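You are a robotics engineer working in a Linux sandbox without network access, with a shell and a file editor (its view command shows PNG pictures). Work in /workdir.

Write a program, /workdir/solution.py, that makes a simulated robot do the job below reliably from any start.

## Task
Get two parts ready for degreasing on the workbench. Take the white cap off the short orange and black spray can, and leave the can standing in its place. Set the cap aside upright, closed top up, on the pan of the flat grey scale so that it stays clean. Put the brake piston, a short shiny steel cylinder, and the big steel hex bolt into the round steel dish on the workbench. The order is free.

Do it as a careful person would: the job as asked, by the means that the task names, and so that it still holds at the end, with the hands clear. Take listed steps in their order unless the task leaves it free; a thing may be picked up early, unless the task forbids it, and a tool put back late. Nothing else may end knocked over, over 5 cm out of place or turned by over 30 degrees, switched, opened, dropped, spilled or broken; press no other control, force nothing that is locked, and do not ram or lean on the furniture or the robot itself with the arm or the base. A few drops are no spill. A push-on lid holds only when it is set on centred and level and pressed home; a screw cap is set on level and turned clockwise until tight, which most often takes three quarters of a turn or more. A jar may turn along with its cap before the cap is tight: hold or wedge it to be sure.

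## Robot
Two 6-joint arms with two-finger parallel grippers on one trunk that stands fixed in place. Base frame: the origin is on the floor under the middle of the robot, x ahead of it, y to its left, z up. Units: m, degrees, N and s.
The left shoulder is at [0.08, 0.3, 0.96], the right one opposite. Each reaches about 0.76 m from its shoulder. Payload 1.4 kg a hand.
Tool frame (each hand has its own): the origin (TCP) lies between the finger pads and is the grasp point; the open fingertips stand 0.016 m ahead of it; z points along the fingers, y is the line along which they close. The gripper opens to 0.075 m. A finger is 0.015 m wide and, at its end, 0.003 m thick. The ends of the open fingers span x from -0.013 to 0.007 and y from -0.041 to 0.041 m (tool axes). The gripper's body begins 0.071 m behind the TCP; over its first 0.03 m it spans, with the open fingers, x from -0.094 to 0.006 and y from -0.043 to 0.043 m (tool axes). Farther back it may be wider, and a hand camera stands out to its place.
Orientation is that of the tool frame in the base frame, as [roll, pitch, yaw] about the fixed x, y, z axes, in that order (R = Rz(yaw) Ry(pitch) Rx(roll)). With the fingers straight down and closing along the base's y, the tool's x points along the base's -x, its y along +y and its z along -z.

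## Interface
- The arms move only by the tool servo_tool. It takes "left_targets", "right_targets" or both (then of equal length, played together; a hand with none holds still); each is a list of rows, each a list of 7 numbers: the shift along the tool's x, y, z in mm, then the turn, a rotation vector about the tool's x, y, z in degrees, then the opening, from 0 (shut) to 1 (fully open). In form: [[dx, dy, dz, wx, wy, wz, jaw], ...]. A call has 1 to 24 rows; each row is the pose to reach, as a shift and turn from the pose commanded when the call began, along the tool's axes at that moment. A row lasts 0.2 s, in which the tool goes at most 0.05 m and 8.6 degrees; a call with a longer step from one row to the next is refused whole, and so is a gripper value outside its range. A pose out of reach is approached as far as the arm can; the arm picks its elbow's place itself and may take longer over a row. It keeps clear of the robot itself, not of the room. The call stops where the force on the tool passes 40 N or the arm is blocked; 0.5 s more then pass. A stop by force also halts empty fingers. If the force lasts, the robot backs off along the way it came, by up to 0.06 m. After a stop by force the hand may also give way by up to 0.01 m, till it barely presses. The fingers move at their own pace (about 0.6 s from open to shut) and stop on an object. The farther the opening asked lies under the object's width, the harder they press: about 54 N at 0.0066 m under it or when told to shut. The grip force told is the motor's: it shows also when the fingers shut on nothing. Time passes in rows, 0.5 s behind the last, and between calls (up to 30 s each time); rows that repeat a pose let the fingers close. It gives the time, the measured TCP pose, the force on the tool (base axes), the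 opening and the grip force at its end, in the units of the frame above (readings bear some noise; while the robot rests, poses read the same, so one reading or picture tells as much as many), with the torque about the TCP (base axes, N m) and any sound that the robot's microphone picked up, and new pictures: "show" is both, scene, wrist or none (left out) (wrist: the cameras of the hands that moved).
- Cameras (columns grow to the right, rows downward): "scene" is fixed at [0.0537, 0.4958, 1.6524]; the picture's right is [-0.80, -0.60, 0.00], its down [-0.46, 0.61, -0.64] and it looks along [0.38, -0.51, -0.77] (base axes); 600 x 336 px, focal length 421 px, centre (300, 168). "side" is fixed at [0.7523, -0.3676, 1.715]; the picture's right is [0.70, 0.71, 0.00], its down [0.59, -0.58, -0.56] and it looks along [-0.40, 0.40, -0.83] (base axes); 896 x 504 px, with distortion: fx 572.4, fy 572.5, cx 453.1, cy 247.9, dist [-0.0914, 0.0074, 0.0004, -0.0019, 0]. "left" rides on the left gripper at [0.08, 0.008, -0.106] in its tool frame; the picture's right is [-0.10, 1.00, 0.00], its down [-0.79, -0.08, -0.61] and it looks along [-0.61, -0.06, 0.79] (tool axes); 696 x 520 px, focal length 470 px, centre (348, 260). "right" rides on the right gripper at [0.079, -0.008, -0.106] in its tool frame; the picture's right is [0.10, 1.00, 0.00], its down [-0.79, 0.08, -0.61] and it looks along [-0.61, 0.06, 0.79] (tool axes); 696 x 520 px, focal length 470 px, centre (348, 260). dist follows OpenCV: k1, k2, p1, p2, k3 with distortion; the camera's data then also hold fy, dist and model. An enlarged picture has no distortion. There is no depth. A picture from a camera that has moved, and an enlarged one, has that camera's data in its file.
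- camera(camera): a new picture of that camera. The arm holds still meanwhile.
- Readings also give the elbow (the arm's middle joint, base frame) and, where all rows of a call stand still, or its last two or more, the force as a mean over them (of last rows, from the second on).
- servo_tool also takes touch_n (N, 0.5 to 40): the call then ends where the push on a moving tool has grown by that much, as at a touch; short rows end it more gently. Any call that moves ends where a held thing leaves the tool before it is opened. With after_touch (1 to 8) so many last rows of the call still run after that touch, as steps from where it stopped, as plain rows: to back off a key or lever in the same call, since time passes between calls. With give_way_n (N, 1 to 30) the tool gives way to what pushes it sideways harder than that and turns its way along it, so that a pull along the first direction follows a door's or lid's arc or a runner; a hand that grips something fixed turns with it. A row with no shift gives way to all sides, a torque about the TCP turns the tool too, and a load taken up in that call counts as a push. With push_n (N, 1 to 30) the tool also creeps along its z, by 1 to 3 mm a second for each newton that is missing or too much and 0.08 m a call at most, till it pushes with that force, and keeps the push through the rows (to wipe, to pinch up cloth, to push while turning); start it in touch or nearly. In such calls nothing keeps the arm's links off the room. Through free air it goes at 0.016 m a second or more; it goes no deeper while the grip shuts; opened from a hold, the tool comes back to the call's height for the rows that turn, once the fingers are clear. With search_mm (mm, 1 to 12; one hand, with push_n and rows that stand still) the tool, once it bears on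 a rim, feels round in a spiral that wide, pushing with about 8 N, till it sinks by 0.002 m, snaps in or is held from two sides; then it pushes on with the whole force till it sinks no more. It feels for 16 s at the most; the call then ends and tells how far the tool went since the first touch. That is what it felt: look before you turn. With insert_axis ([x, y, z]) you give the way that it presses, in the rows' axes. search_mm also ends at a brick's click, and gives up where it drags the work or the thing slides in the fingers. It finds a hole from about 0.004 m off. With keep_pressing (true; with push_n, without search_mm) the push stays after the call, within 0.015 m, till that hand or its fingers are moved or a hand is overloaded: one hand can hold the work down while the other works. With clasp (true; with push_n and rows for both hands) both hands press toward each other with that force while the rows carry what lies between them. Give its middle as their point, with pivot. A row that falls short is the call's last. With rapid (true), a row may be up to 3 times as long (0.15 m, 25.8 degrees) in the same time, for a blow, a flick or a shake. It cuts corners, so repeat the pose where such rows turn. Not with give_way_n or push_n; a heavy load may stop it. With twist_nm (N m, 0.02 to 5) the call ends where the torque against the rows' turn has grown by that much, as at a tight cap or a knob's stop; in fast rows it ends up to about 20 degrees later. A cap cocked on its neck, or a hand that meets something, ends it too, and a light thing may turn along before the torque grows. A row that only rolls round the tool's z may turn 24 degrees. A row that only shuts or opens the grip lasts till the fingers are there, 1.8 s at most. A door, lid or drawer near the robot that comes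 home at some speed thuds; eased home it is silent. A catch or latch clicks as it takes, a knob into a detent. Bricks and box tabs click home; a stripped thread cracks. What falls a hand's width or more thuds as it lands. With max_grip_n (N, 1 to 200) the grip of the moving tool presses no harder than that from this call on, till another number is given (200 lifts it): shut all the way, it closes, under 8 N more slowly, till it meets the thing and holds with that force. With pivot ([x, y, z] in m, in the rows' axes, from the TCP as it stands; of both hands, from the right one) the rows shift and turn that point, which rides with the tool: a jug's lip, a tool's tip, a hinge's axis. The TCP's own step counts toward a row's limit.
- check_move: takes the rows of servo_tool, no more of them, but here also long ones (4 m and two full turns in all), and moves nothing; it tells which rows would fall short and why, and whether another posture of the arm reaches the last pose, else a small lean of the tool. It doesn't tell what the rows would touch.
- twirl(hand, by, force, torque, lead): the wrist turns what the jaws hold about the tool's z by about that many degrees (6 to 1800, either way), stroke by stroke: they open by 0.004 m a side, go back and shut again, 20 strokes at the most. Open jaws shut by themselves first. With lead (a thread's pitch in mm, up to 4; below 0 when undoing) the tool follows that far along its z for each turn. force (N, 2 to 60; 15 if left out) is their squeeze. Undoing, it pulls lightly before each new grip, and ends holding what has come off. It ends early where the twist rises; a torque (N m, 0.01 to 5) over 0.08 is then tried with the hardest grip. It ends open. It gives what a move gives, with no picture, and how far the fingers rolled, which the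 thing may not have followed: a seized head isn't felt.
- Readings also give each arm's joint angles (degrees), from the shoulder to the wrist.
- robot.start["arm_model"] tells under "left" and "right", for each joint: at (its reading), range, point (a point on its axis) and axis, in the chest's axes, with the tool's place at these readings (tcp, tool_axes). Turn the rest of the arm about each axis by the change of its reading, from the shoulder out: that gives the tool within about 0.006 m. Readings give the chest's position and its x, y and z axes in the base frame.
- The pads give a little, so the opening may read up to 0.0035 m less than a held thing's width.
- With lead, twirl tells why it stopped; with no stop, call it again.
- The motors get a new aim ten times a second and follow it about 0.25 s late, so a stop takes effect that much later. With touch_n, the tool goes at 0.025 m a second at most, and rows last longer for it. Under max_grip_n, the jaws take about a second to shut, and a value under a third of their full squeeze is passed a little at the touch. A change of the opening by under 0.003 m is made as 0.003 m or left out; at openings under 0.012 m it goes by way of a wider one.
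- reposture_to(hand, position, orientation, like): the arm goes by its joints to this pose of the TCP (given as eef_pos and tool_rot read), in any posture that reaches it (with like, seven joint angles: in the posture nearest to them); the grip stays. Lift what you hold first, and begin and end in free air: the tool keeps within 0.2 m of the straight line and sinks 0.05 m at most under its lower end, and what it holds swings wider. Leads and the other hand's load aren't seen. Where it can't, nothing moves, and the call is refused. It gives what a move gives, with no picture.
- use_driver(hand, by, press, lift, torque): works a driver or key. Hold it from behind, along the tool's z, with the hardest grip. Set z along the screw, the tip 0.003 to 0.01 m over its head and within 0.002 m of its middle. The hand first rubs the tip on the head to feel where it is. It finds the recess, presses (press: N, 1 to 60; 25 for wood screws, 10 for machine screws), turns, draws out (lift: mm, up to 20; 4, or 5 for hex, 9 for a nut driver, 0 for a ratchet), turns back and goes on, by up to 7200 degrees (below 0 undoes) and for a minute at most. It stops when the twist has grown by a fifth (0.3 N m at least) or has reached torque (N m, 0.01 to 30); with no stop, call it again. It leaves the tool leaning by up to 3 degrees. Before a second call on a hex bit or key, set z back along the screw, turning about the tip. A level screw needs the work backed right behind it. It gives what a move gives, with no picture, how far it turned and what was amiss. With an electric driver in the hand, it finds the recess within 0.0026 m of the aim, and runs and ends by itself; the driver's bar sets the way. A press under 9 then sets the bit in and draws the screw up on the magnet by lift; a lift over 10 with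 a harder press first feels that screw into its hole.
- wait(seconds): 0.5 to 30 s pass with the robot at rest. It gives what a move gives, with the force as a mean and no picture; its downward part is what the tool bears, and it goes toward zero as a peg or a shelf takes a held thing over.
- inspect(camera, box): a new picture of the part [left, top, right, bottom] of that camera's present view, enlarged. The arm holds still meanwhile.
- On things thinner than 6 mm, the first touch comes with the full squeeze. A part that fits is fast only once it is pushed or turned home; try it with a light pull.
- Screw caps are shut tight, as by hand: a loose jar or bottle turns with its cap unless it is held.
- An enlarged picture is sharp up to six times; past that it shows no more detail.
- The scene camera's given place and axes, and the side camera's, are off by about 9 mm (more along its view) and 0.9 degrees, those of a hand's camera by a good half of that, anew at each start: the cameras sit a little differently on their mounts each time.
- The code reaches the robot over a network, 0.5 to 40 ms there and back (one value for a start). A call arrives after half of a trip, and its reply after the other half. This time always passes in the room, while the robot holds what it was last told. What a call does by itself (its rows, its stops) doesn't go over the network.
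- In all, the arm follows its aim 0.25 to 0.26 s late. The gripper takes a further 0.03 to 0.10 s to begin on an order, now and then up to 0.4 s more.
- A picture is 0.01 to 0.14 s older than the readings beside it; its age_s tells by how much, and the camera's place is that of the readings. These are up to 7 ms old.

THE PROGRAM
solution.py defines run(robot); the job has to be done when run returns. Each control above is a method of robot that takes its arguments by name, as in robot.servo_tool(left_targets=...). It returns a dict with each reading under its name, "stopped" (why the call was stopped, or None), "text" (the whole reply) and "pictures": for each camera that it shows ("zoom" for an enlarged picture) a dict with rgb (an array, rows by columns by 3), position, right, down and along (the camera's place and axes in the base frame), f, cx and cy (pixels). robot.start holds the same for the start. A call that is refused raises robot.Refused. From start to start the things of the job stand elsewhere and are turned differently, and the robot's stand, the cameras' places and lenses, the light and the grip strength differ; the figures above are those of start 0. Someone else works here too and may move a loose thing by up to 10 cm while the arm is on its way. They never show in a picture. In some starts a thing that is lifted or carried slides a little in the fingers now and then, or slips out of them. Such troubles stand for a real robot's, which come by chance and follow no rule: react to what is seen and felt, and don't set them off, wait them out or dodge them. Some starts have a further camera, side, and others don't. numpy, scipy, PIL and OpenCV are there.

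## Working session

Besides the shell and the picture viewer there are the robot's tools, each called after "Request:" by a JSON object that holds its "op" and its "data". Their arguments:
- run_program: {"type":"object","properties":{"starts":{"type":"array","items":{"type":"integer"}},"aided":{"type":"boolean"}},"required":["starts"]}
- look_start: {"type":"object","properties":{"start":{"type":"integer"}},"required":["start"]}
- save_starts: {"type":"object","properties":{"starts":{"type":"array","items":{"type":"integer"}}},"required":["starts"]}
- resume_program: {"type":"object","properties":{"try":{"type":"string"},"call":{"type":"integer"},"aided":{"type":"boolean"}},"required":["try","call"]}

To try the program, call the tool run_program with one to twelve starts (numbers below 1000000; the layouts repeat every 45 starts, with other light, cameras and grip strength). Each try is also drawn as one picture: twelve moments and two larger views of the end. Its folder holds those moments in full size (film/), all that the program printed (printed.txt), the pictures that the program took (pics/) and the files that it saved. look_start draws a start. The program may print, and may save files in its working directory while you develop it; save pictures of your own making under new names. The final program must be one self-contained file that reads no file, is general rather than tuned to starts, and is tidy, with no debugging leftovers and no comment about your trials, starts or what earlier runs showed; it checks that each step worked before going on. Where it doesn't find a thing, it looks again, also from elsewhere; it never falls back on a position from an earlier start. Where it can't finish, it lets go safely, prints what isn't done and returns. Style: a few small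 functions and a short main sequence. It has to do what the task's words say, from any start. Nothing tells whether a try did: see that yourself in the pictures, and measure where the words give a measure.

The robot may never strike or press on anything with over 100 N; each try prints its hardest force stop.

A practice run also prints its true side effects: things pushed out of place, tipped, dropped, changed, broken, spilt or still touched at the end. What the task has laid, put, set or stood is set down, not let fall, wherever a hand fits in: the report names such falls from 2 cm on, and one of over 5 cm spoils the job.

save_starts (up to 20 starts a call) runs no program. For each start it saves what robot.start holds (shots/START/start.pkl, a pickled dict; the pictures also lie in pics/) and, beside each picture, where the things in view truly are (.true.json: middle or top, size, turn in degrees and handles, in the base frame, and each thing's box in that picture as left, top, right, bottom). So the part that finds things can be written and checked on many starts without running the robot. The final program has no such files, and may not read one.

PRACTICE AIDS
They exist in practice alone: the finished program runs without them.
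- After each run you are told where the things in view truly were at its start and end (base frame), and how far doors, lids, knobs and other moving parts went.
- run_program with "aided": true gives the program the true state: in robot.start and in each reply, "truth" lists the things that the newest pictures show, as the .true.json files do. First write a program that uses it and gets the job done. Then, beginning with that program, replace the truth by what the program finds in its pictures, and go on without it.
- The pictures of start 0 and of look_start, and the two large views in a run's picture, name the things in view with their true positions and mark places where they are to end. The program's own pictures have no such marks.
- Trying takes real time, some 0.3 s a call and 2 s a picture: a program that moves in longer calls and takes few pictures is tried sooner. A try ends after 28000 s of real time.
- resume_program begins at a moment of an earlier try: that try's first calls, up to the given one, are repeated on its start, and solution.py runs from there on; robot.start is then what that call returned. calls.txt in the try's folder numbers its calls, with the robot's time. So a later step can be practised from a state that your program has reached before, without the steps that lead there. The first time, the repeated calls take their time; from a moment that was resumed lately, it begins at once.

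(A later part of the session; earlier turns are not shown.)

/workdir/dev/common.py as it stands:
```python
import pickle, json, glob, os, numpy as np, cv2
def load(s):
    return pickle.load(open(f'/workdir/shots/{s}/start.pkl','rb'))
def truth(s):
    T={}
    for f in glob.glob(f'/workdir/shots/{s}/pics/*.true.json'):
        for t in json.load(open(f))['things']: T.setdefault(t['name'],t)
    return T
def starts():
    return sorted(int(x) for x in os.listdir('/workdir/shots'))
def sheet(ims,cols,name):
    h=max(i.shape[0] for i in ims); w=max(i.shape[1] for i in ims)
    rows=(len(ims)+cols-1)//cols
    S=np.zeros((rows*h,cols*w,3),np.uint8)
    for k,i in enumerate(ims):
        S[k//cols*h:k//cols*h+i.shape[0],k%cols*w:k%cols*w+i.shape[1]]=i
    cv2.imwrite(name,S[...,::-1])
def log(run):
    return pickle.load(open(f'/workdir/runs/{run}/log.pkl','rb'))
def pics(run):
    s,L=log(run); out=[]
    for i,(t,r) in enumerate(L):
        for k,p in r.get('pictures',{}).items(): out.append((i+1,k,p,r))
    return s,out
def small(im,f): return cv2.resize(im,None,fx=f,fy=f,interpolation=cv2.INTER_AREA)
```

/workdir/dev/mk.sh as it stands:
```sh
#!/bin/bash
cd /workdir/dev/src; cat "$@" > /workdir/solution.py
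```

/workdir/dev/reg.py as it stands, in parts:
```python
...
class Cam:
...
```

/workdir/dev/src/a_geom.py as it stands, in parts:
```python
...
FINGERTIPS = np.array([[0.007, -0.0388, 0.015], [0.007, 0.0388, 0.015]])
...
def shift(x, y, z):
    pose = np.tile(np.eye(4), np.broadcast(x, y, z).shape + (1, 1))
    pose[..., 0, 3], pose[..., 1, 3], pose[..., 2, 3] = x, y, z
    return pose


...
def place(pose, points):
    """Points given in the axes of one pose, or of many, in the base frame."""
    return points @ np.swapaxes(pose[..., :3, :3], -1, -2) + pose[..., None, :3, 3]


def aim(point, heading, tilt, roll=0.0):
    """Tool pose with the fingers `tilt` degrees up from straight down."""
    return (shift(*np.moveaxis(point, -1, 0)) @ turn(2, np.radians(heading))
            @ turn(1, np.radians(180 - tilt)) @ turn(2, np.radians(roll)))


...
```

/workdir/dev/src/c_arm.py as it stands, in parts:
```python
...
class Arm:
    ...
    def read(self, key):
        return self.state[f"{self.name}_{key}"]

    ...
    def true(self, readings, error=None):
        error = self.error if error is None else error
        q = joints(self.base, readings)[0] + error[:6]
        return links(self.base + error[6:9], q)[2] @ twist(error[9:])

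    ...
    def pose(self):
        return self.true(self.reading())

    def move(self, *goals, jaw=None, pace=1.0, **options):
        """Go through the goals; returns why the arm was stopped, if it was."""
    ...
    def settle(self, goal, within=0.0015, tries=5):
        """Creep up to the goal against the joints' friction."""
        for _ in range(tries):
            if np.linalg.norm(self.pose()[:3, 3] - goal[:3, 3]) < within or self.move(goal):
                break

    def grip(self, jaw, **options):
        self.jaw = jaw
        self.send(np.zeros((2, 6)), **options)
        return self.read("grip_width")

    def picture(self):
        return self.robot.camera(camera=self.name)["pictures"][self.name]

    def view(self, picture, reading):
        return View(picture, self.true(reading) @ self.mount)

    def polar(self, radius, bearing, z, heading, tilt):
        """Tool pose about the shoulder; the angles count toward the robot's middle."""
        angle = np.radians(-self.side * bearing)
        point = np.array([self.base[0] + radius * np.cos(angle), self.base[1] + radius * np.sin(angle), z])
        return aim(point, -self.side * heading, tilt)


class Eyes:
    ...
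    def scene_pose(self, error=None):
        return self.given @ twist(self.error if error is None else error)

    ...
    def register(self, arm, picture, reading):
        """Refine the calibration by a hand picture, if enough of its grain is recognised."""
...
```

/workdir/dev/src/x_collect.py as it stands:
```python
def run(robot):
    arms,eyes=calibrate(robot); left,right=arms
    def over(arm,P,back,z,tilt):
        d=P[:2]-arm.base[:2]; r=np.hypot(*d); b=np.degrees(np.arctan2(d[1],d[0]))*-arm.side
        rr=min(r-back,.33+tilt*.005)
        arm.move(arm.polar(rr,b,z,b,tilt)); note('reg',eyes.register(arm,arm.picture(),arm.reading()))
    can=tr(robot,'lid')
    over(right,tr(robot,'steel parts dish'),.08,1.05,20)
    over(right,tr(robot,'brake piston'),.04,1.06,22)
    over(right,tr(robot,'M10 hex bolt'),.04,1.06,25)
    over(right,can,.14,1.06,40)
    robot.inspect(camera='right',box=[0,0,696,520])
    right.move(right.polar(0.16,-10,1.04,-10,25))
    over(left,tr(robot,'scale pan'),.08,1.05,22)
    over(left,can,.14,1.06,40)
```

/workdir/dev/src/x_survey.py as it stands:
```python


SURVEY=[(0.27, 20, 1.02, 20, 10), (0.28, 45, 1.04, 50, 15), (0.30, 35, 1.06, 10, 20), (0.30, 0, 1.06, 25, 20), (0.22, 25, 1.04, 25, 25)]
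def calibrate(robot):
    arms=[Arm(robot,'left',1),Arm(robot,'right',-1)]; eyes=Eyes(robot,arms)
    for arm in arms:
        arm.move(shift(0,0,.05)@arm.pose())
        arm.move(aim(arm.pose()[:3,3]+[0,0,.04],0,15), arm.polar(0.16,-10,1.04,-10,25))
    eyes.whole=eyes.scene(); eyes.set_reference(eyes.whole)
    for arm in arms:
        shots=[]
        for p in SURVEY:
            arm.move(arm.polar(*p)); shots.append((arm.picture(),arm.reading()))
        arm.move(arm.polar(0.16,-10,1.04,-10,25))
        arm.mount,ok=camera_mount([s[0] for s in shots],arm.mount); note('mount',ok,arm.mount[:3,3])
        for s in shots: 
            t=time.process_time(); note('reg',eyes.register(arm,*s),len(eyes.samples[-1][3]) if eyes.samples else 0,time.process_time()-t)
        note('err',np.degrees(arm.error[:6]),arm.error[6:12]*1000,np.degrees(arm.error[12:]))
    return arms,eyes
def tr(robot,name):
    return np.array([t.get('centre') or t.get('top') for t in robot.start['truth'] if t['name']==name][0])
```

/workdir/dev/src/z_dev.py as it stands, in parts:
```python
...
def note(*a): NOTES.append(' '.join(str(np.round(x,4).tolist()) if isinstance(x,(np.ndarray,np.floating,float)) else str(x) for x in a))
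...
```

```bash
cd /workdir/dev; cat > replay.py <<'EOF'
import sys,time,pickle,numpy as np
from common import *
def module(*files):
    g={'__name__':'sol','note':lambda *a:None,'time':time}
    exec(compile(''.join(open('/workdir/dev/src/'+f).read() for f in files),'sol','exec'),g); return g
class Replay:
    Refused=Exception
    def __init__(s,run): s.start,s.L=log(run); s.i=0
    def __getattr__(s,name):
        def f(**kw):
            (n,k),r=s.L[s.i]; assert n==name,(n,name,s.i); s.i+=1; return r
        return f
EOF
cat > t_cal.py <<'EOF'
from replay import *
import reg
from scipy.spatial.transform import Rotation as Rot
M=np.load('map.npy')
g=module('a_geom.py','b_view.py','c_arm.py','x_survey.py','x_collect.py')
def off(s): return np.r_[np.array(truth(s)['scale pan']['top'][:2])-[.52,.3],0]+[.001,0,0]
FC=pickle.load(open('fixedcams.pkl','rb'))
for run in sys.argv[1:]:
    rb=Replay(run); keep={}
    E=g['Eyes']; oreg=E.register; shots=[]
    def r2(self,arm,p,rd): keep['eyes']=self; shots.append((arm,p,rd)); return oreg(self,arm,p,rd)
    E.register=r2; g['run'](rb); E.register=oreg
    eyes=keep['eyes']; s=int(run.split('start')[1]); o=off(s); out=[]; rows=[]
    for arm,p,rd in shots:
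        v=arm.view(p,rd); c=reg.Cam(p); c.p=v.pose[:3,3]-o; c.R=v.pose[:3,:3].copy(); n,e=reg.register(c,M,first=30); c.p+=o
        T=np.eye(4); T[:3,:3]=c.R; T[:3,3]=c.p
        tcp=arm.true(rd); tt=T@np.linalg.inv(arm.mount)
        rows.append(np.r_[(tcp-tt)[:3,3]*1000,Rot.from_matrix(tcp[:3,:3]@tt[:3,:3].T).as_rotvec(degrees=True)])
        out.append(dict(h=arm.name,p=p,rd=rd,cal=v.pose,gt=T,n=n,mount=arm.mount))
    rows=np.array(rows)
    for h in('left','right'):
        m=np.array([x['h']==h and x['n']>0 for x in out]); print(run,h,m.sum(),'mean',rows[m].mean(0).round(1),'sd',rows[m].std(0).round(1))
    pickle.dump(dict(shots=out,whole=eyes.whole,scene=eyes.scene_pose(),given=eyes.given,start=rb.start,err=[a.error for a in eyes.arms]),open(f'cache/{s}.pkl','wb'))
EOF
mkdir -p cache; time python t_cal.py $(cd ../runs; ls -d 006* 007*)
```

```text
006_start21 left 7 mean [ 0.4  6.1  0.9 -0.3  0.3 -0.6] sd [0.5 1.  0.6 0.2 0.2 0.2]
006_start21 right 9 mean [-2.6  0.2  2.   0.2  0.3 -0.1] sd [0.6 1.  1.1 0.2 0.1 0.2]
006_start6 left 7 mean [-5.1  5.1  1.6 -0.3  0.6 -0.6] sd [0.6 0.8 1.1 0.1 0.1 0.2]
006_start6 right 5 mean [-8.4  0.9  1.8  0.1  0.2 -0.1] sd [1.3 1.1 1.6 0.1 0.2 0.2]
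007_start10 left 7 mean [-6.3  6.3  1.  -0.1  0.4 -0. ] sd [1.1 1.3 1.4 0.2 0.1 0.1]
007_start10 right 9 mean [-6.5  2.9  1.   0.3  0.3  0.4] sd [0.9 1.2 1.  0.1 0.1 0.2]
007_start13 left 7 mean [-8.  -1.2  0.7 -0.4  0.5 -0.6] sd [0.7 1.3 1.2 0.1 0.2 0.2]
007_start13 right 9 mean [-12.   -8.2   3.5   0.2   0.4  -0. ] sd [0.5 0.9 1.5 0.2 0.1 0.1]
007_start14 left 7 mean [-7.8  2.   0.6 -0.2  0.1 -0.3] sd [0.4 0.9 0.6 0.1 0.1 0.1]
007_start14 right 9 mean [-9.9 -2.7  2.1  0.1  0.1 -0.1] sd [0.3 0.9 0.5 0.2 0.1 0.1]
007_start17 left 7 mean [ 0.   9.7  0.6 -0.3  0.3 -0.3] sd [0.4 1.2 1.4 0.1 0.2 0.2]
007_start17 right 9 mean [-0.8  5.1  1.8  0.1  0.4  0.1] sd [0.7 1.5 2.1 0.2 0.2 0.2]
007_start18 left 7 mean [-4.   0.4  1.4 -0.1  0.4 -0.3] sd [0.4 0.8 0.7 0.1 0.1 0.1]
007_start18 right 9 mean [-5.2 -4.3  0.6  0.3  0.2  0.2] sd [0.6 1.  1.1 0.2 0.1 0.2]
007_start2 left 7 mean [ 0.  -0.   1.7 -0.2  0.4 -0.6] sd [1.2 1.8 1.1 0.2 0.1 0.2]
007_start2 right 9 mean [-3.4 -5.1  0.8  0.3  0.2 -0.1] sd [0.7 1.  1.  0.2 0.1 0.1]
007_start20 left 7 mean [-0.5 -4.9  1.2 -0.1  0.3  0. ] sd [0.5 0.8 0.5 0.1 0.1 0.2]
007_start20 right 9 mean [-0.1 -8.4  0.3  0.3  0.2  0.3] sd [1.  1.1 1.  0.2 0.1 0.2]
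007_start23 left 7 mean [-1.1 -3.9  2.4 -0.2  0.6 -0.3] sd [0.6 0.7 1.4 0.1 0.1 0.2]
007_start23 right 9 mean [-3.  -9.9  2.7  0.2  0.5  0.4] sd [0.7 1.5 1.6 0.2 0.1 0.2]
007_start29 left 7 mean [-3.9  4.1  4.  -0.   0.3 -0.1] sd [0.7 0.9 0.7 0.2 0.1 0.2]
007_start29 right 9 mean [-4.3 -2.7  3.2  0.2  0.2  0.1] sd [0.7 0.9 0.5 0.1 0.1 0.2]
007_start5 left 7 mean [ 0.2  4.6  2.5 -0.5  0.8 -0.8] sd [1.4 1.7 1.6 0.3 0.2 0.1]
007_start5 right 9 mean [-6.  -5.6  1.7  0.4 -0.  -0. ] sd [2.6 2.3 2.6 0.4 0.5 0.2]
007_start7 left 7 mean [ 2.2  4.8  2.  -0.3  0.3 -0.3] sd [0.7 0.9 0.8 0.1 0.1 0.2]
007_start7 right 9 mean [ 2.2 -2.5  3.1  0.1  0.3  0.2] sd [0.7 1.  1.  0.2 0.1 0.2]
007_start8 left 7 mean [-10.9   5.3   2.2  -0.1   0.3  -0. ] sd [0.4 0.7 0.5 0.  0.1 0.1]
007_start8 right 9 mean [-8.6 -1.3  1.2  0.5  0.4  0.5] sd [0.8 1.3 1.5 0.3 0.2 0.1]
real	3m6.572s
user	3m54.406s
sys	0m1.271s
```

```bash
cd /workdir/dev; cat > t_show.py <<'EOF'
from common import *
C={int(f[6:-4]):pickle.load(open(f,'rb')) for f in glob.glob('cache/*.pkl')}
ks=sorted(C); print(ks)
sheet([small(C[k]['whole']['rgb'],.36) for k in ks],3,'a.png')
sheet([small(C[k]['shots'][i]['p']['rgb'],.55) for k in ks[:7] for i in (10,11,12,13)],4,'b.png')
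EOF
python t_show.py
```

```text
[2, 5, 6, 7, 8, 10, 13, 14, 17, 18, 20, 21, 23, 29]
```

View /workdir/dev/a.png

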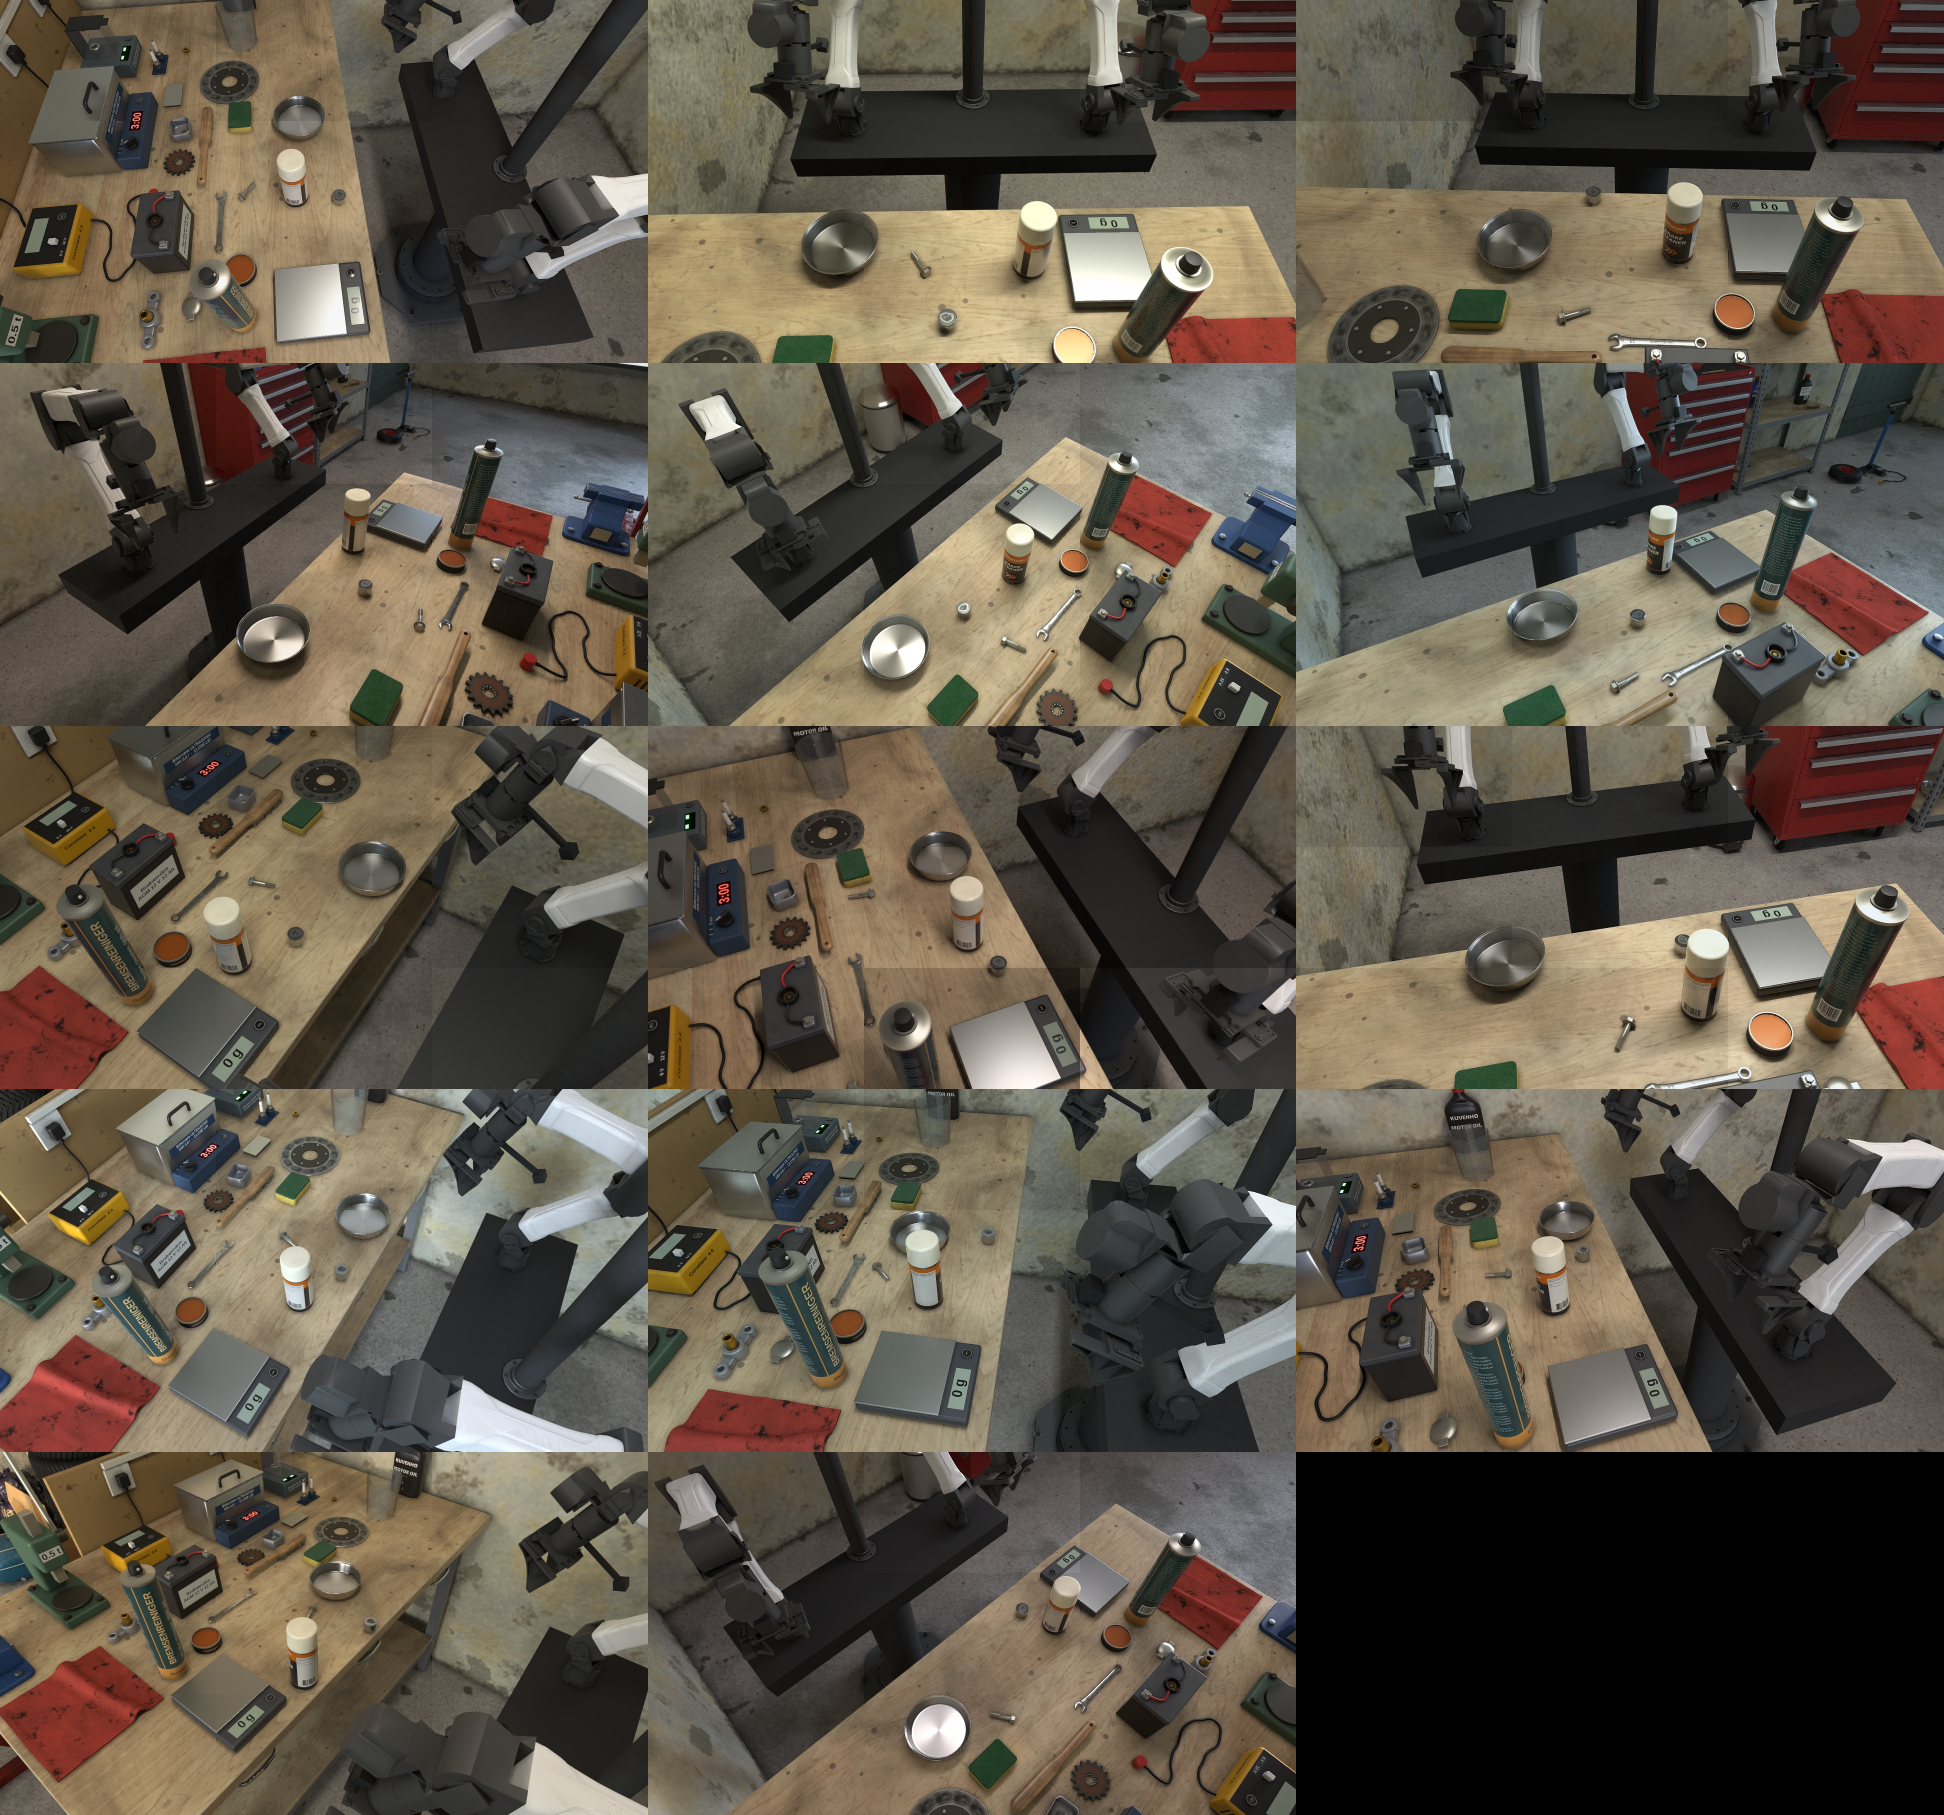

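View /workdir/dev/b.png

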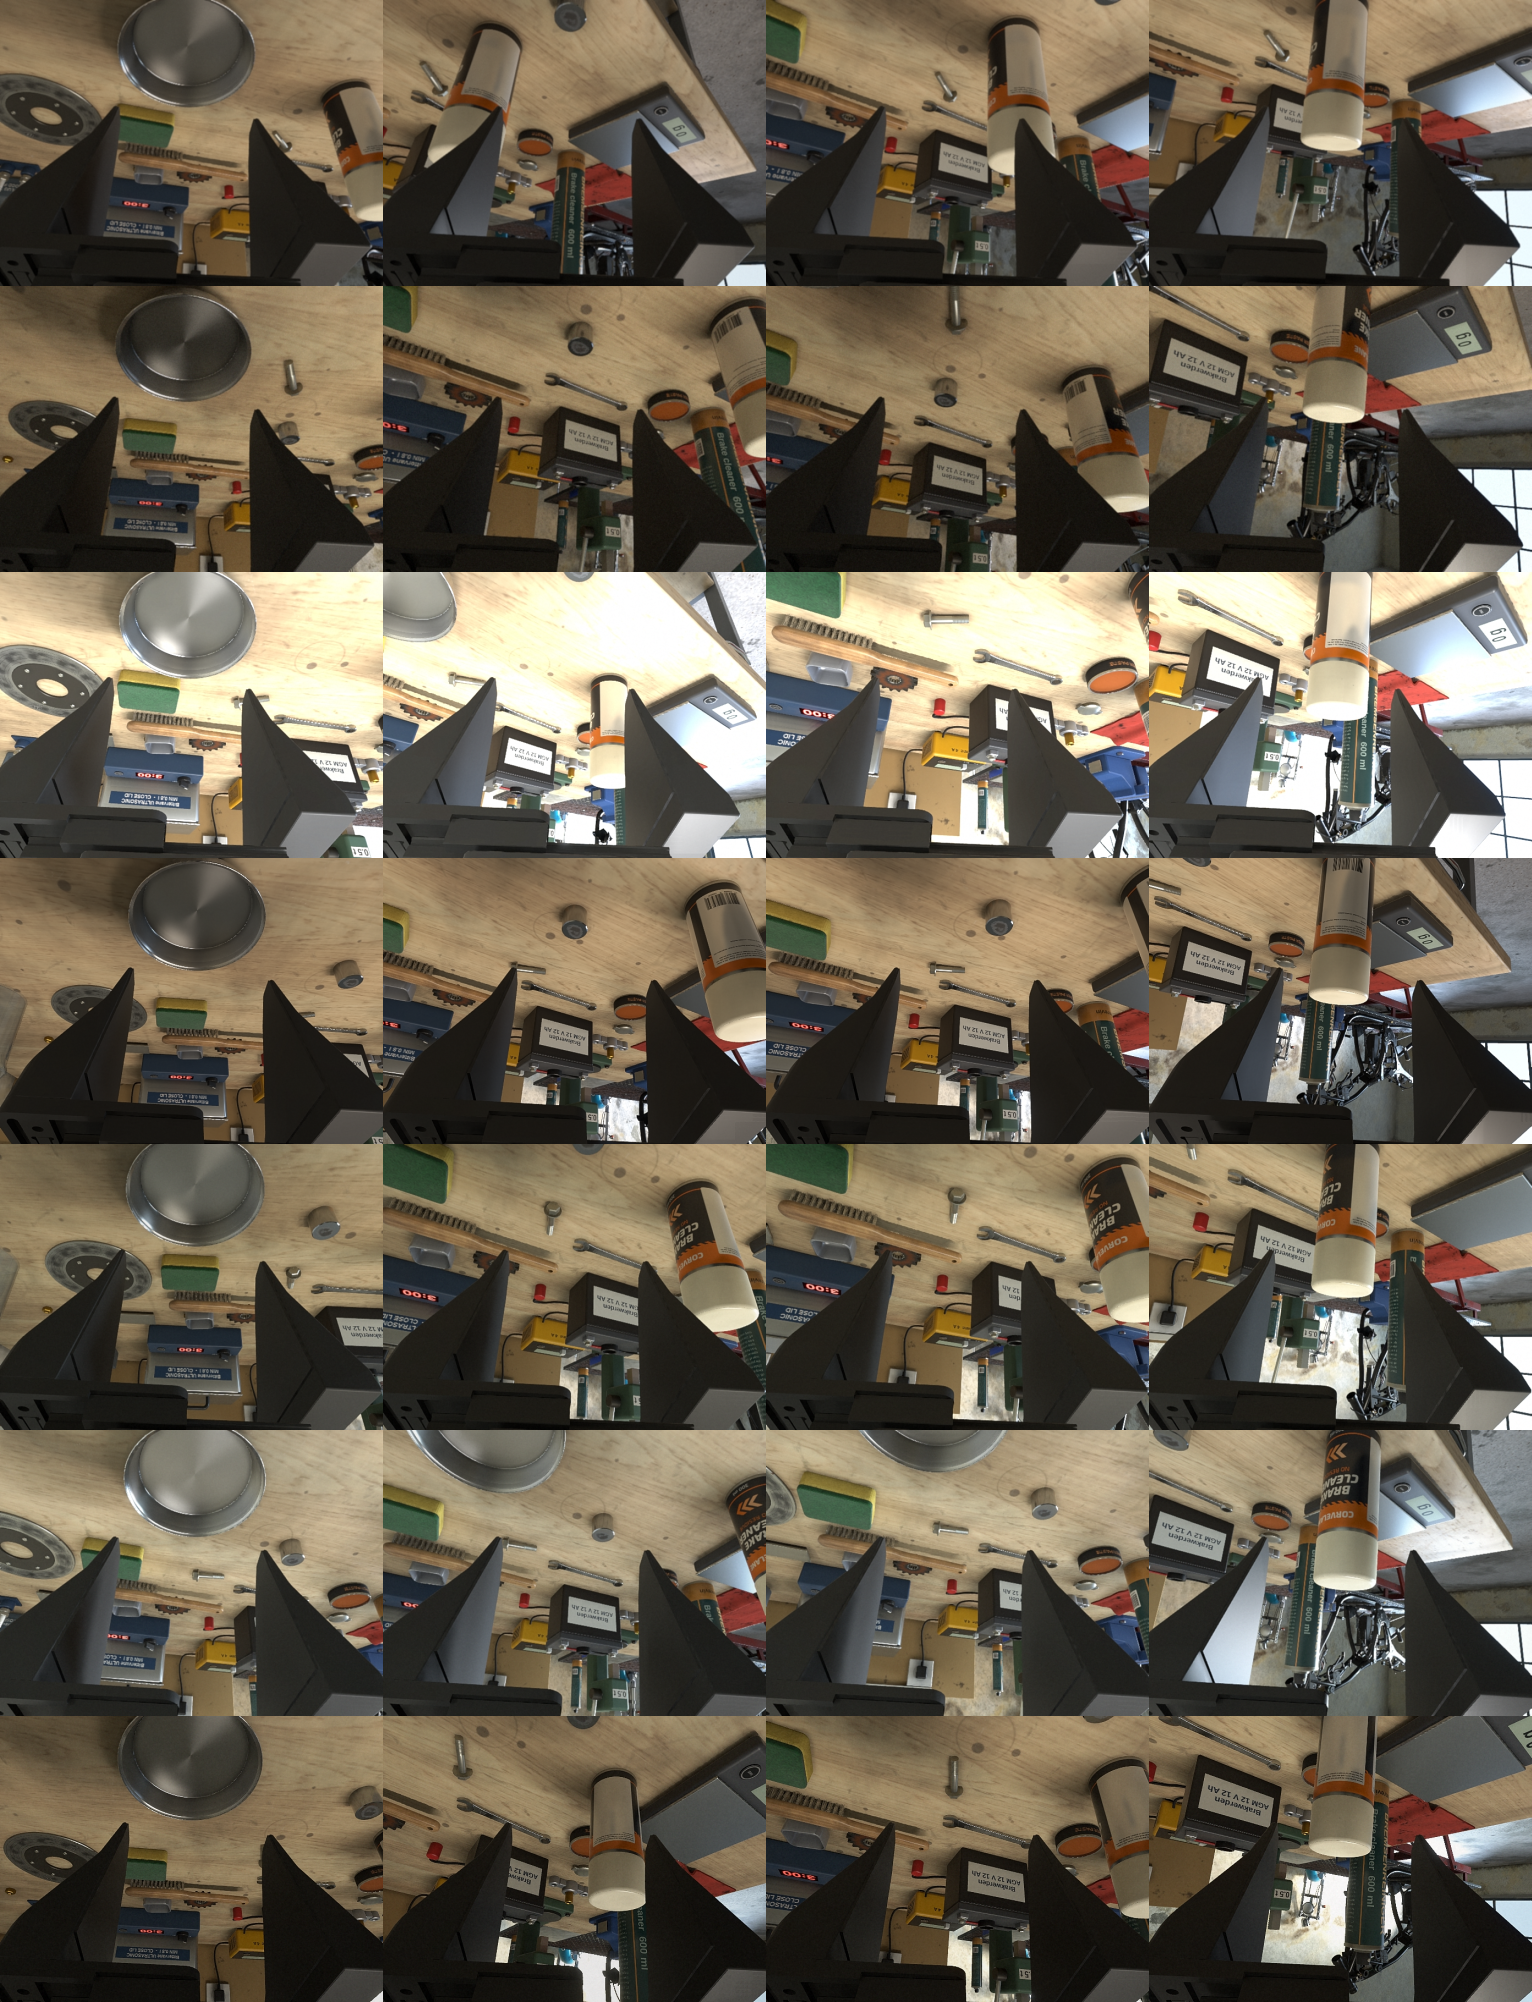

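```bash
cd /workdir/dev; cat > t_list.py <<'EOF'
from common import *
for s in range(30):
    T=truth(s); row=f'{s:2d}'
    def pol(p,side): d=np.array(p[:2])-[.06,.3*side]; return np.hypot(*d),np.degrees(np.arctan2(d[1],d[0]))
    for n,k in(('can','lid'),('pis','brake piston'),('bolt','M10 hex bolt'),('dish','steel parts dish')):
        if k not in T: row+=f' | {n} --'; continue
        c=T[k]['centre']; r,b=pol(c,-1); row+=f' | {n} {c[0]:.2f} {c[1]:5.2f} R{r:.3f}/{b:3.0f}'
        if n=='can': r,b=pol(c,1); row+=f' L{r:.3f}/{b:3.0f}'
        if n=='bolt': row+=f' rel{(T[k]["yaw"]-b+180)%360-180:5.0f}'
    print(row,'| pan',T['scale pan']['top'][:2])
EOF
python t_list.py
```

```text
 0 | can 0.58  0.12 R0.662/ 39 L0.548/-20 | pis 0.46  0.07 R0.545/ 43 | bolt 0.63 -0.09 R0.610/ 20 rel  168 | dish 0.44 -0.20 R0.388/ 14 | pan [0.52, 0.3]
 1 | can 0.60 -0.00 R0.618/ 29 L0.620/-29 | pis 0.40 -0.08 R0.404/ 32 | bolt 0.66 -0.14 R0.625/ 15 rel -139 | dish 0.46 -0.23 R0.407/ 11 | pan [0.52, 0.2]
 2 | can 0.53  0.02 R0.572/ 34 L0.550/-30 | pis 0.42  0.04 R0.499/ 43 | bolt 0.66 -0.01 R0.670/ 26 rel -154 | dish 0.51 -0.22 R0.455/ 10 | pan [0.52, 0.3]
 3 | can 0.60 -0.02 R0.606/ 27 L0.630/-31 | pis 0.39  0.02 R0.465/ 44 | bolt 0.65 -0.21 R0.596/  9 rel  -93 | dish 0.52 -0.27 R0.461/  4 | pan [0.52, 0.25]
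 4 | can 0.49  0.12 R0.595/ 44 L0.465/-23 | pis 0.61 -0.01 R0.626/ 28 | bolt 0.61 -0.09 R0.591/ 21 rel   29 | dish 0.53 -0.27 R0.470/  4 | pan [0.57, 0.25]
 5 | can 0.45  0.10 R0.560/ 46 L0.440/-27 | pis 0.57 -0.06 R0.563/ 25 | bolt 0.45 -0.12 R0.428/ 25 rel -172 | dish 0.41 -0.27 R0.351/  5 | pan [0.47, 0.25]
 6 | can 0.48  0.07 R0.557/ 41 L0.479/-29 | pis 0.34 -0.12 R0.333/ 34 | bolt 0.63 -0.13 R0.594/ 17 rel   96 | dish 0.48 -0.26 R0.422/  5 | pan [0.47, 0.25]
 7 | can 0.47  0.08 R0.560/ 42 L0.470/-28 | pis 0.58 -0.06 R0.574/ 25 | bolt 0.73 -0.07 R0.704/ 19 rel   88 | dish 0.49 -0.30 R0.431/  0 | pan [0.57, 0.25]
 8 | can 0.53  0.04 R0.574/ 36 L0.536/-30 | pis 0.50 -0.13 R0.472/ 21 | bolt 0.65 -0.12 R0.612/ 17 rel   -2 | dish 0.46 -0.31 R0.396/ -1 | pan [0.47, 0.25]
 9 | can 0.47  0.05 R0.535/ 41 L0.477/-32 | pis 0.58 -0.11 R0.553/ 21 | bolt 0.54 -0.05 R0.540/ 28 rel  -11 | dish 0.45 -0.23 R0.401/ 10 | pan [0.52, 0.3]
10 | can 0.49  0.12 R0.600/ 44 L0.467/-23 | pis 0.63 -0.03 R0.627/ 25 | bolt 0.74 -0.13 R0.704/ 14 rel   82 | dish 0.53 -0.21 R0.480/ 10 | pan [0.57, 0.25]
11 | can 0.42 -0.04 R0.444/ 35 L0.500/-43 | pis 0.36  0.05 R0.462/ 49 | bolt 0.52 -0.06 R0.521/ 27 rel  -75 | dish 0.49 -0.21 R0.436/ 12 | pan [0.47, 0.25]
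12 | can 0.54 -0.07 R0.531/ 26 L0.604/-38 | pis 0.36 -0.11 R0.353/ 33 | bolt 0.65 -0.15 R0.613/ 15 rel  -39 | dish 0.46 -0.25 R0.400/  8 | pan [0.47, 0.25]
13 | can 0.55  0.06 R0.610/ 36 L0.550/-26 | pis 0.48 -0.05 R0.490/ 31 | bolt 0.64 -0.13 R0.599/ 16 rel -175 | dish 0.44 -0.29 R0.381/  2 | pan [0.52, 0.2]
14 | can 0.44 -0.07 R0.448/ 32 L0.528/-44 | pis 0.41  0.03 R0.476/ 43 | bolt 0.63 -0.27 R0.572/  3 rel  -14 | dish 0.42 -0.30 R0.364/ -1 | pan [0.47, 0.2]
15 | can 0.55  0.06 R0.608/ 36 L0.551/-26 | pis 0.40 -0.01 R0.442/ 41 | bolt 0.59 -0.03 R0.593/ 27 rel -174 | dish 0.51 -0.26 R0.453/  6 | pan [0.52, 0.3]
16 | can 0.59  0.04 R0.628/ 33 L0.585/-26 | pis 0.53 -0.07 R0.519/ 26 | bolt 0.60 -0.04 R0.598/ 25 rel -171 | dish 0.49 -0.23 R0.439/  9 | pan [0.47, 0.25]
17 | can 0.69  0.11 R0.756/ 33 L0.660/-16 | pis 0.56  0.12 R0.651/ 41 | bolt 0.72 -0.03 R0.715/ 22 rel  -57 | dish 0.53 -0.22 R0.475/ 10 | pan [0.62, 0.3]
18 | can 0.47  0.06 R0.544/ 41 L0.478/-31 | pis 0.42 -0.06 R0.433/ 34 | bolt 0.59 -0.09 R0.574/ 21 rel  144 | dish 0.45 -0.24 R0.394/  9 | pan [0.52, 0.3]
19 | can 0.55  0.01 R0.581/ 32 L0.573/-31 | pis 0.43  0.03 R0.491/ 42 | bolt 0.57 -0.10 R0.547/ 21 rel   88 | dish 0.41 -0.23 R0.361/ 10 | pan [0.47, 0.2]
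20 | can 0.53  0.10 R0.619/ 40 L0.511/-23 | pis 0.43 -0.12 R0.412/ 27 | bolt 0.66  0.04 R0.689/ 30 rel  108 | dish 0.60 -0.09 R0.577/ 22 | pan [0.52, 0.3]
21 | can 0.50  0.05 R0.560/ 38 L0.507/-30 | pis 0.40 -0.10 R0.397/ 31 | bolt 0.61 -0.09 R0.590/ 21 rel  -34 | dish 0.41 -0.23 R0.359/ 11 | pan [0.47, 0.3]
22 | can 0.60  0.06 R0.645/ 33 L0.591/-24 | pis 0.48  0.04 R0.539/ 38 | bolt 0.64 -0.22 R0.581/  8 rel  163 | dish 0.47 -0.19 R0.423/ 15 | pan [0.52, 0.25]
23 | can 0.56  0.10 R0.638/ 39 L0.539/-22 | pis 0.53 -0.14 R0.499/ 19 | bolt 0.69 -0.08 R0.666/ 19 rel   88 | dish 0.70 -0.22 R0.650/  7 | pan [0.67, 0.25]
24 | can 0.57 -0.02 R0.584/ 28 L0.607/-32 | pis 0.36 -0.05 R0.396/ 40 | bolt 0.64 -0.14 R0.603/ 15 rel   12 | dish 0.38 -0.23 R0.323/ 13 | pan [0.47, 0.3]
25 | can 0.54  0.06 R0.598/ 37 L0.538/-27 | pis 0.36  0.05 R0.456/ 49 | bolt 0.50 -0.11 R0.479/ 23 rel   36 | dish 0.46 -0.29 R0.397/  1 | pan [0.47, 0.25]
26 | can 0.44  0.04 R0.508/ 42 L0.457/-34 | pis 0.59 -0.03 R0.594/ 27 | bolt 0.68 -0.13 R0.641/ 15 rel  -36 | dish 0.42 -0.28 R0.362/  3 | pan [0.52, 0.25]
27 | can 0.48 -0.04 R0.493/ 32 L0.538/-39 | pis 0.41 -0.14 R0.382/ 25 | bolt 0.62 -0.19 R0.573/ 11 rel    8 | dish 0.43 -0.30 R0.369/  0 | pan [0.47, 0.2]
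28 | can 0.65  0.03 R0.673/ 29 L0.650/-25 | pis 0.41  0.03 R0.483/ 43 | bolt 0.66 -0.15 R0.618/ 14 rel   81 | dish 0.47 -0.24 R0.419/  8 | pan [0.52, 0.3]
29 | can 0.53  0.23 R0.709/ 48 L0.477/ -9 | pis 0.45  0.19 R0.625/ 52 | bolt 0.62 -0.06 R0.608/ 23 rel -170 | dish 0.54 -0.19 R0.491/ 13 | pan [0.52, 0.4]
```

```bash
cd /workdir/dev; cat > src/x_phys.py <<'EOF'
OFF={'left':np.array([0,0,1.7])/1000,'right':np.array([-3.4,-5.1,.8])/1000}
def bear(arm,P): d=P[:2]-arm.base[:2]; return np.degrees(np.arctan2(d[1],d[0]))
def run(robot):
    arms,eyes=calibrate(robot); left,right=arms
    def P(a): p=a.pose(); note('pose',p[:3,3],'tilt',np.degrees(np.arccos(-p[2,2])),'cam z',(p@a.mount)[2,3],'tips',place(p,FINGERTIPS)[:,2])
    # touches
    for tilt in (30,45,52,58,64):
        g=aim(np.array([.62,-.38,.91]) if tilt>40 else np.array([.55,-.38,.91]),-8,tilt)
        right.move(shift(-.03,0,.05)@g,g); right.settle(g)
        right.move(shift(0,0,-.07)@g,touch_n=4); P(right)
        if tilt in(52,64): robot.inspect(camera='scene',box=[200,40,380,150])
        right.move(shift(0,0,.04)@right.pose())
    right.move(right.polar(0.3,-10,1.04,-10,25),right.polar(0.16,-10,1.04,-10,25))
    c=tr(robot,'lid')+OFF['left']+[0,0,.002]
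    g=aim(c,bear(left,c),48)
    left.move(left.polar(.3,25,1.06,25,40),g@shift(0,0,-.08)); left.settle(g@shift(0,0,-.08)); left.picture()
    left.move(g@shift(0,0,-.055)); left.settle(g@shift(0,0,-.055)); left.picture()
    left.move(g,pace=.4); left.settle(g); P(left); left.picture()
    left.grip(0,max_grip_n=25); left.picture(); P(left)
    for z in(.005,.01,.02,.03,.045):
        left.move(shift(0,0,z)@g,pace=.3); P(left)
    left.picture(); robot.inspect(camera='scene',box=[200,100,380,210])
EOF
./mk.sh a_geom.py b_view.py c_arm.py x_survey.py x_phys.py z_dev.py
```

```text
(no output)
```

Request:
{"op": "run_program", "data": {"starts": [2], "aided": true}}

```text
start 2: the program ran to its end; ended at 93 s after 86 calls; force stops 0; side effects: lubricant can was pushed out of place; lubricant can/cap is still touched; picture: runs/008_start2/film.png
truly, at the start (base frame, m): small capped brake cleaner can middle [0.534, 0.021, 0.931], turned 42.0 degrees; lid middle [0.534, 0.021, 1.003], turned 42.0 degrees; scale pan top [0.52, 0.3, 0.883], turned -90.0 degrees; brake piston middle [0.423, 0.042, 0.865], turned 134.0 degrees; steel parts dish middle [0.508, -0.222, 0.871], turned -58.0 degrees; M10 hex bolt middle [0.662, -0.007, 0.858], turned -128.0 degrees; scale tare key middle [0.42, 0.247, 0.879], slid to -0.0 (shut 0.0, open 0.002); parts scale middle [0.495, 0.3, 0.866], turned -90.0 degrees; sponge middle [0.68, -0.255, 0.866]; brake disc middle [0.72, -0.42, 0.852], turned -90.0 degrees; middle workbench drawer middle [0.675, -0.1, 0.724], slid to 0.0 (shut 0.0, open 0.685); brake cleaner can middle [0.67, 0.315, 0.996], turned -90.0 degrees; copper paste tin middle [0.675, 0.21, 0.863], turned -90.0 degrees; wire brush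 middle [0.775, -0.16, 0.87], turned -90.0 degrees; left workbench drawer middle [0.675, 0.339, 0.724], slid to 0.0 (shut 0.0, open 0.685); measuring jug middle [0.68, -0.62, 0.922], turned -90.0 degrees
truly, at the end (base frame, m): small capped brake cleaner can middle [0.535, 0.024, 0.978], turned 42.0 degrees; lid middle [0.535, 0.026, 1.05], turned 42.0 degrees; scale pan top [0.52, 0.3, 0.883], turned -90.0 degrees; brake piston middle [0.423, 0.042, 0.865], turned 134.0 degrees; steel parts dish middle [0.508, -0.222, 0.871], turned -58.0 degrees; M10 hex bolt middle [0.662, -0.007, 0.858], turned -128.0 degrees; spanner middle [0.73, 0.07, 0.854], turned -90.0 degrees; copper paste tin middle [0.675, 0.21, 0.863], turned -90.0 degrees; scale tare key middle [0.42, 0.247, 0.879], slid to -0.0 (shut 0.0, open 0.002); brake cleaner can middle [0.67, 0.315, 0.996], turned -90.0 degrees; parts scale middle [0.495, 0.3, 0.866], turned -90.0 degrees; bench can spray button middle [0.67, 0.315, 1.153], slid to -0.0 (shut 0.0, open 0.003); motorcycle battery middle [0.84, 0.12, 0.921], turned -90.0 degrees; sponge middle [0.68, -0.255, 0.866]; wire brush middle [0.775, -0.16, 0.87], turned -90.0 degrees; middle workbench drawer middle [0.675, -0.1, 0.724], slid to 0.0 (shut 0.0, open 0.685)
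truly, parts that move: scale tare key slides from 0 (shut) to 2 (open) mm: -0 at the start, -0 to -0 on the way, -0 at the end; middle workbench drawer slides from 0 (shut) to 685 (open) mm: 0 at the start, 0 to 0 on the way, 0 at the end; left workbench drawer slides from 0 (shut) to 685 (open) mm: 0 at the start, 0 to 0 on the way, 0 at the end; bench can spray button slides from 0 (shut) to 3 (open) mm: -0 at the start, -0 to -0 on the way, -0 at the end; right workbench drawer slides from 0 (shut) to 685 (open) mm: 0 at the start, 0 to 0 on the way, 0 at the end
```

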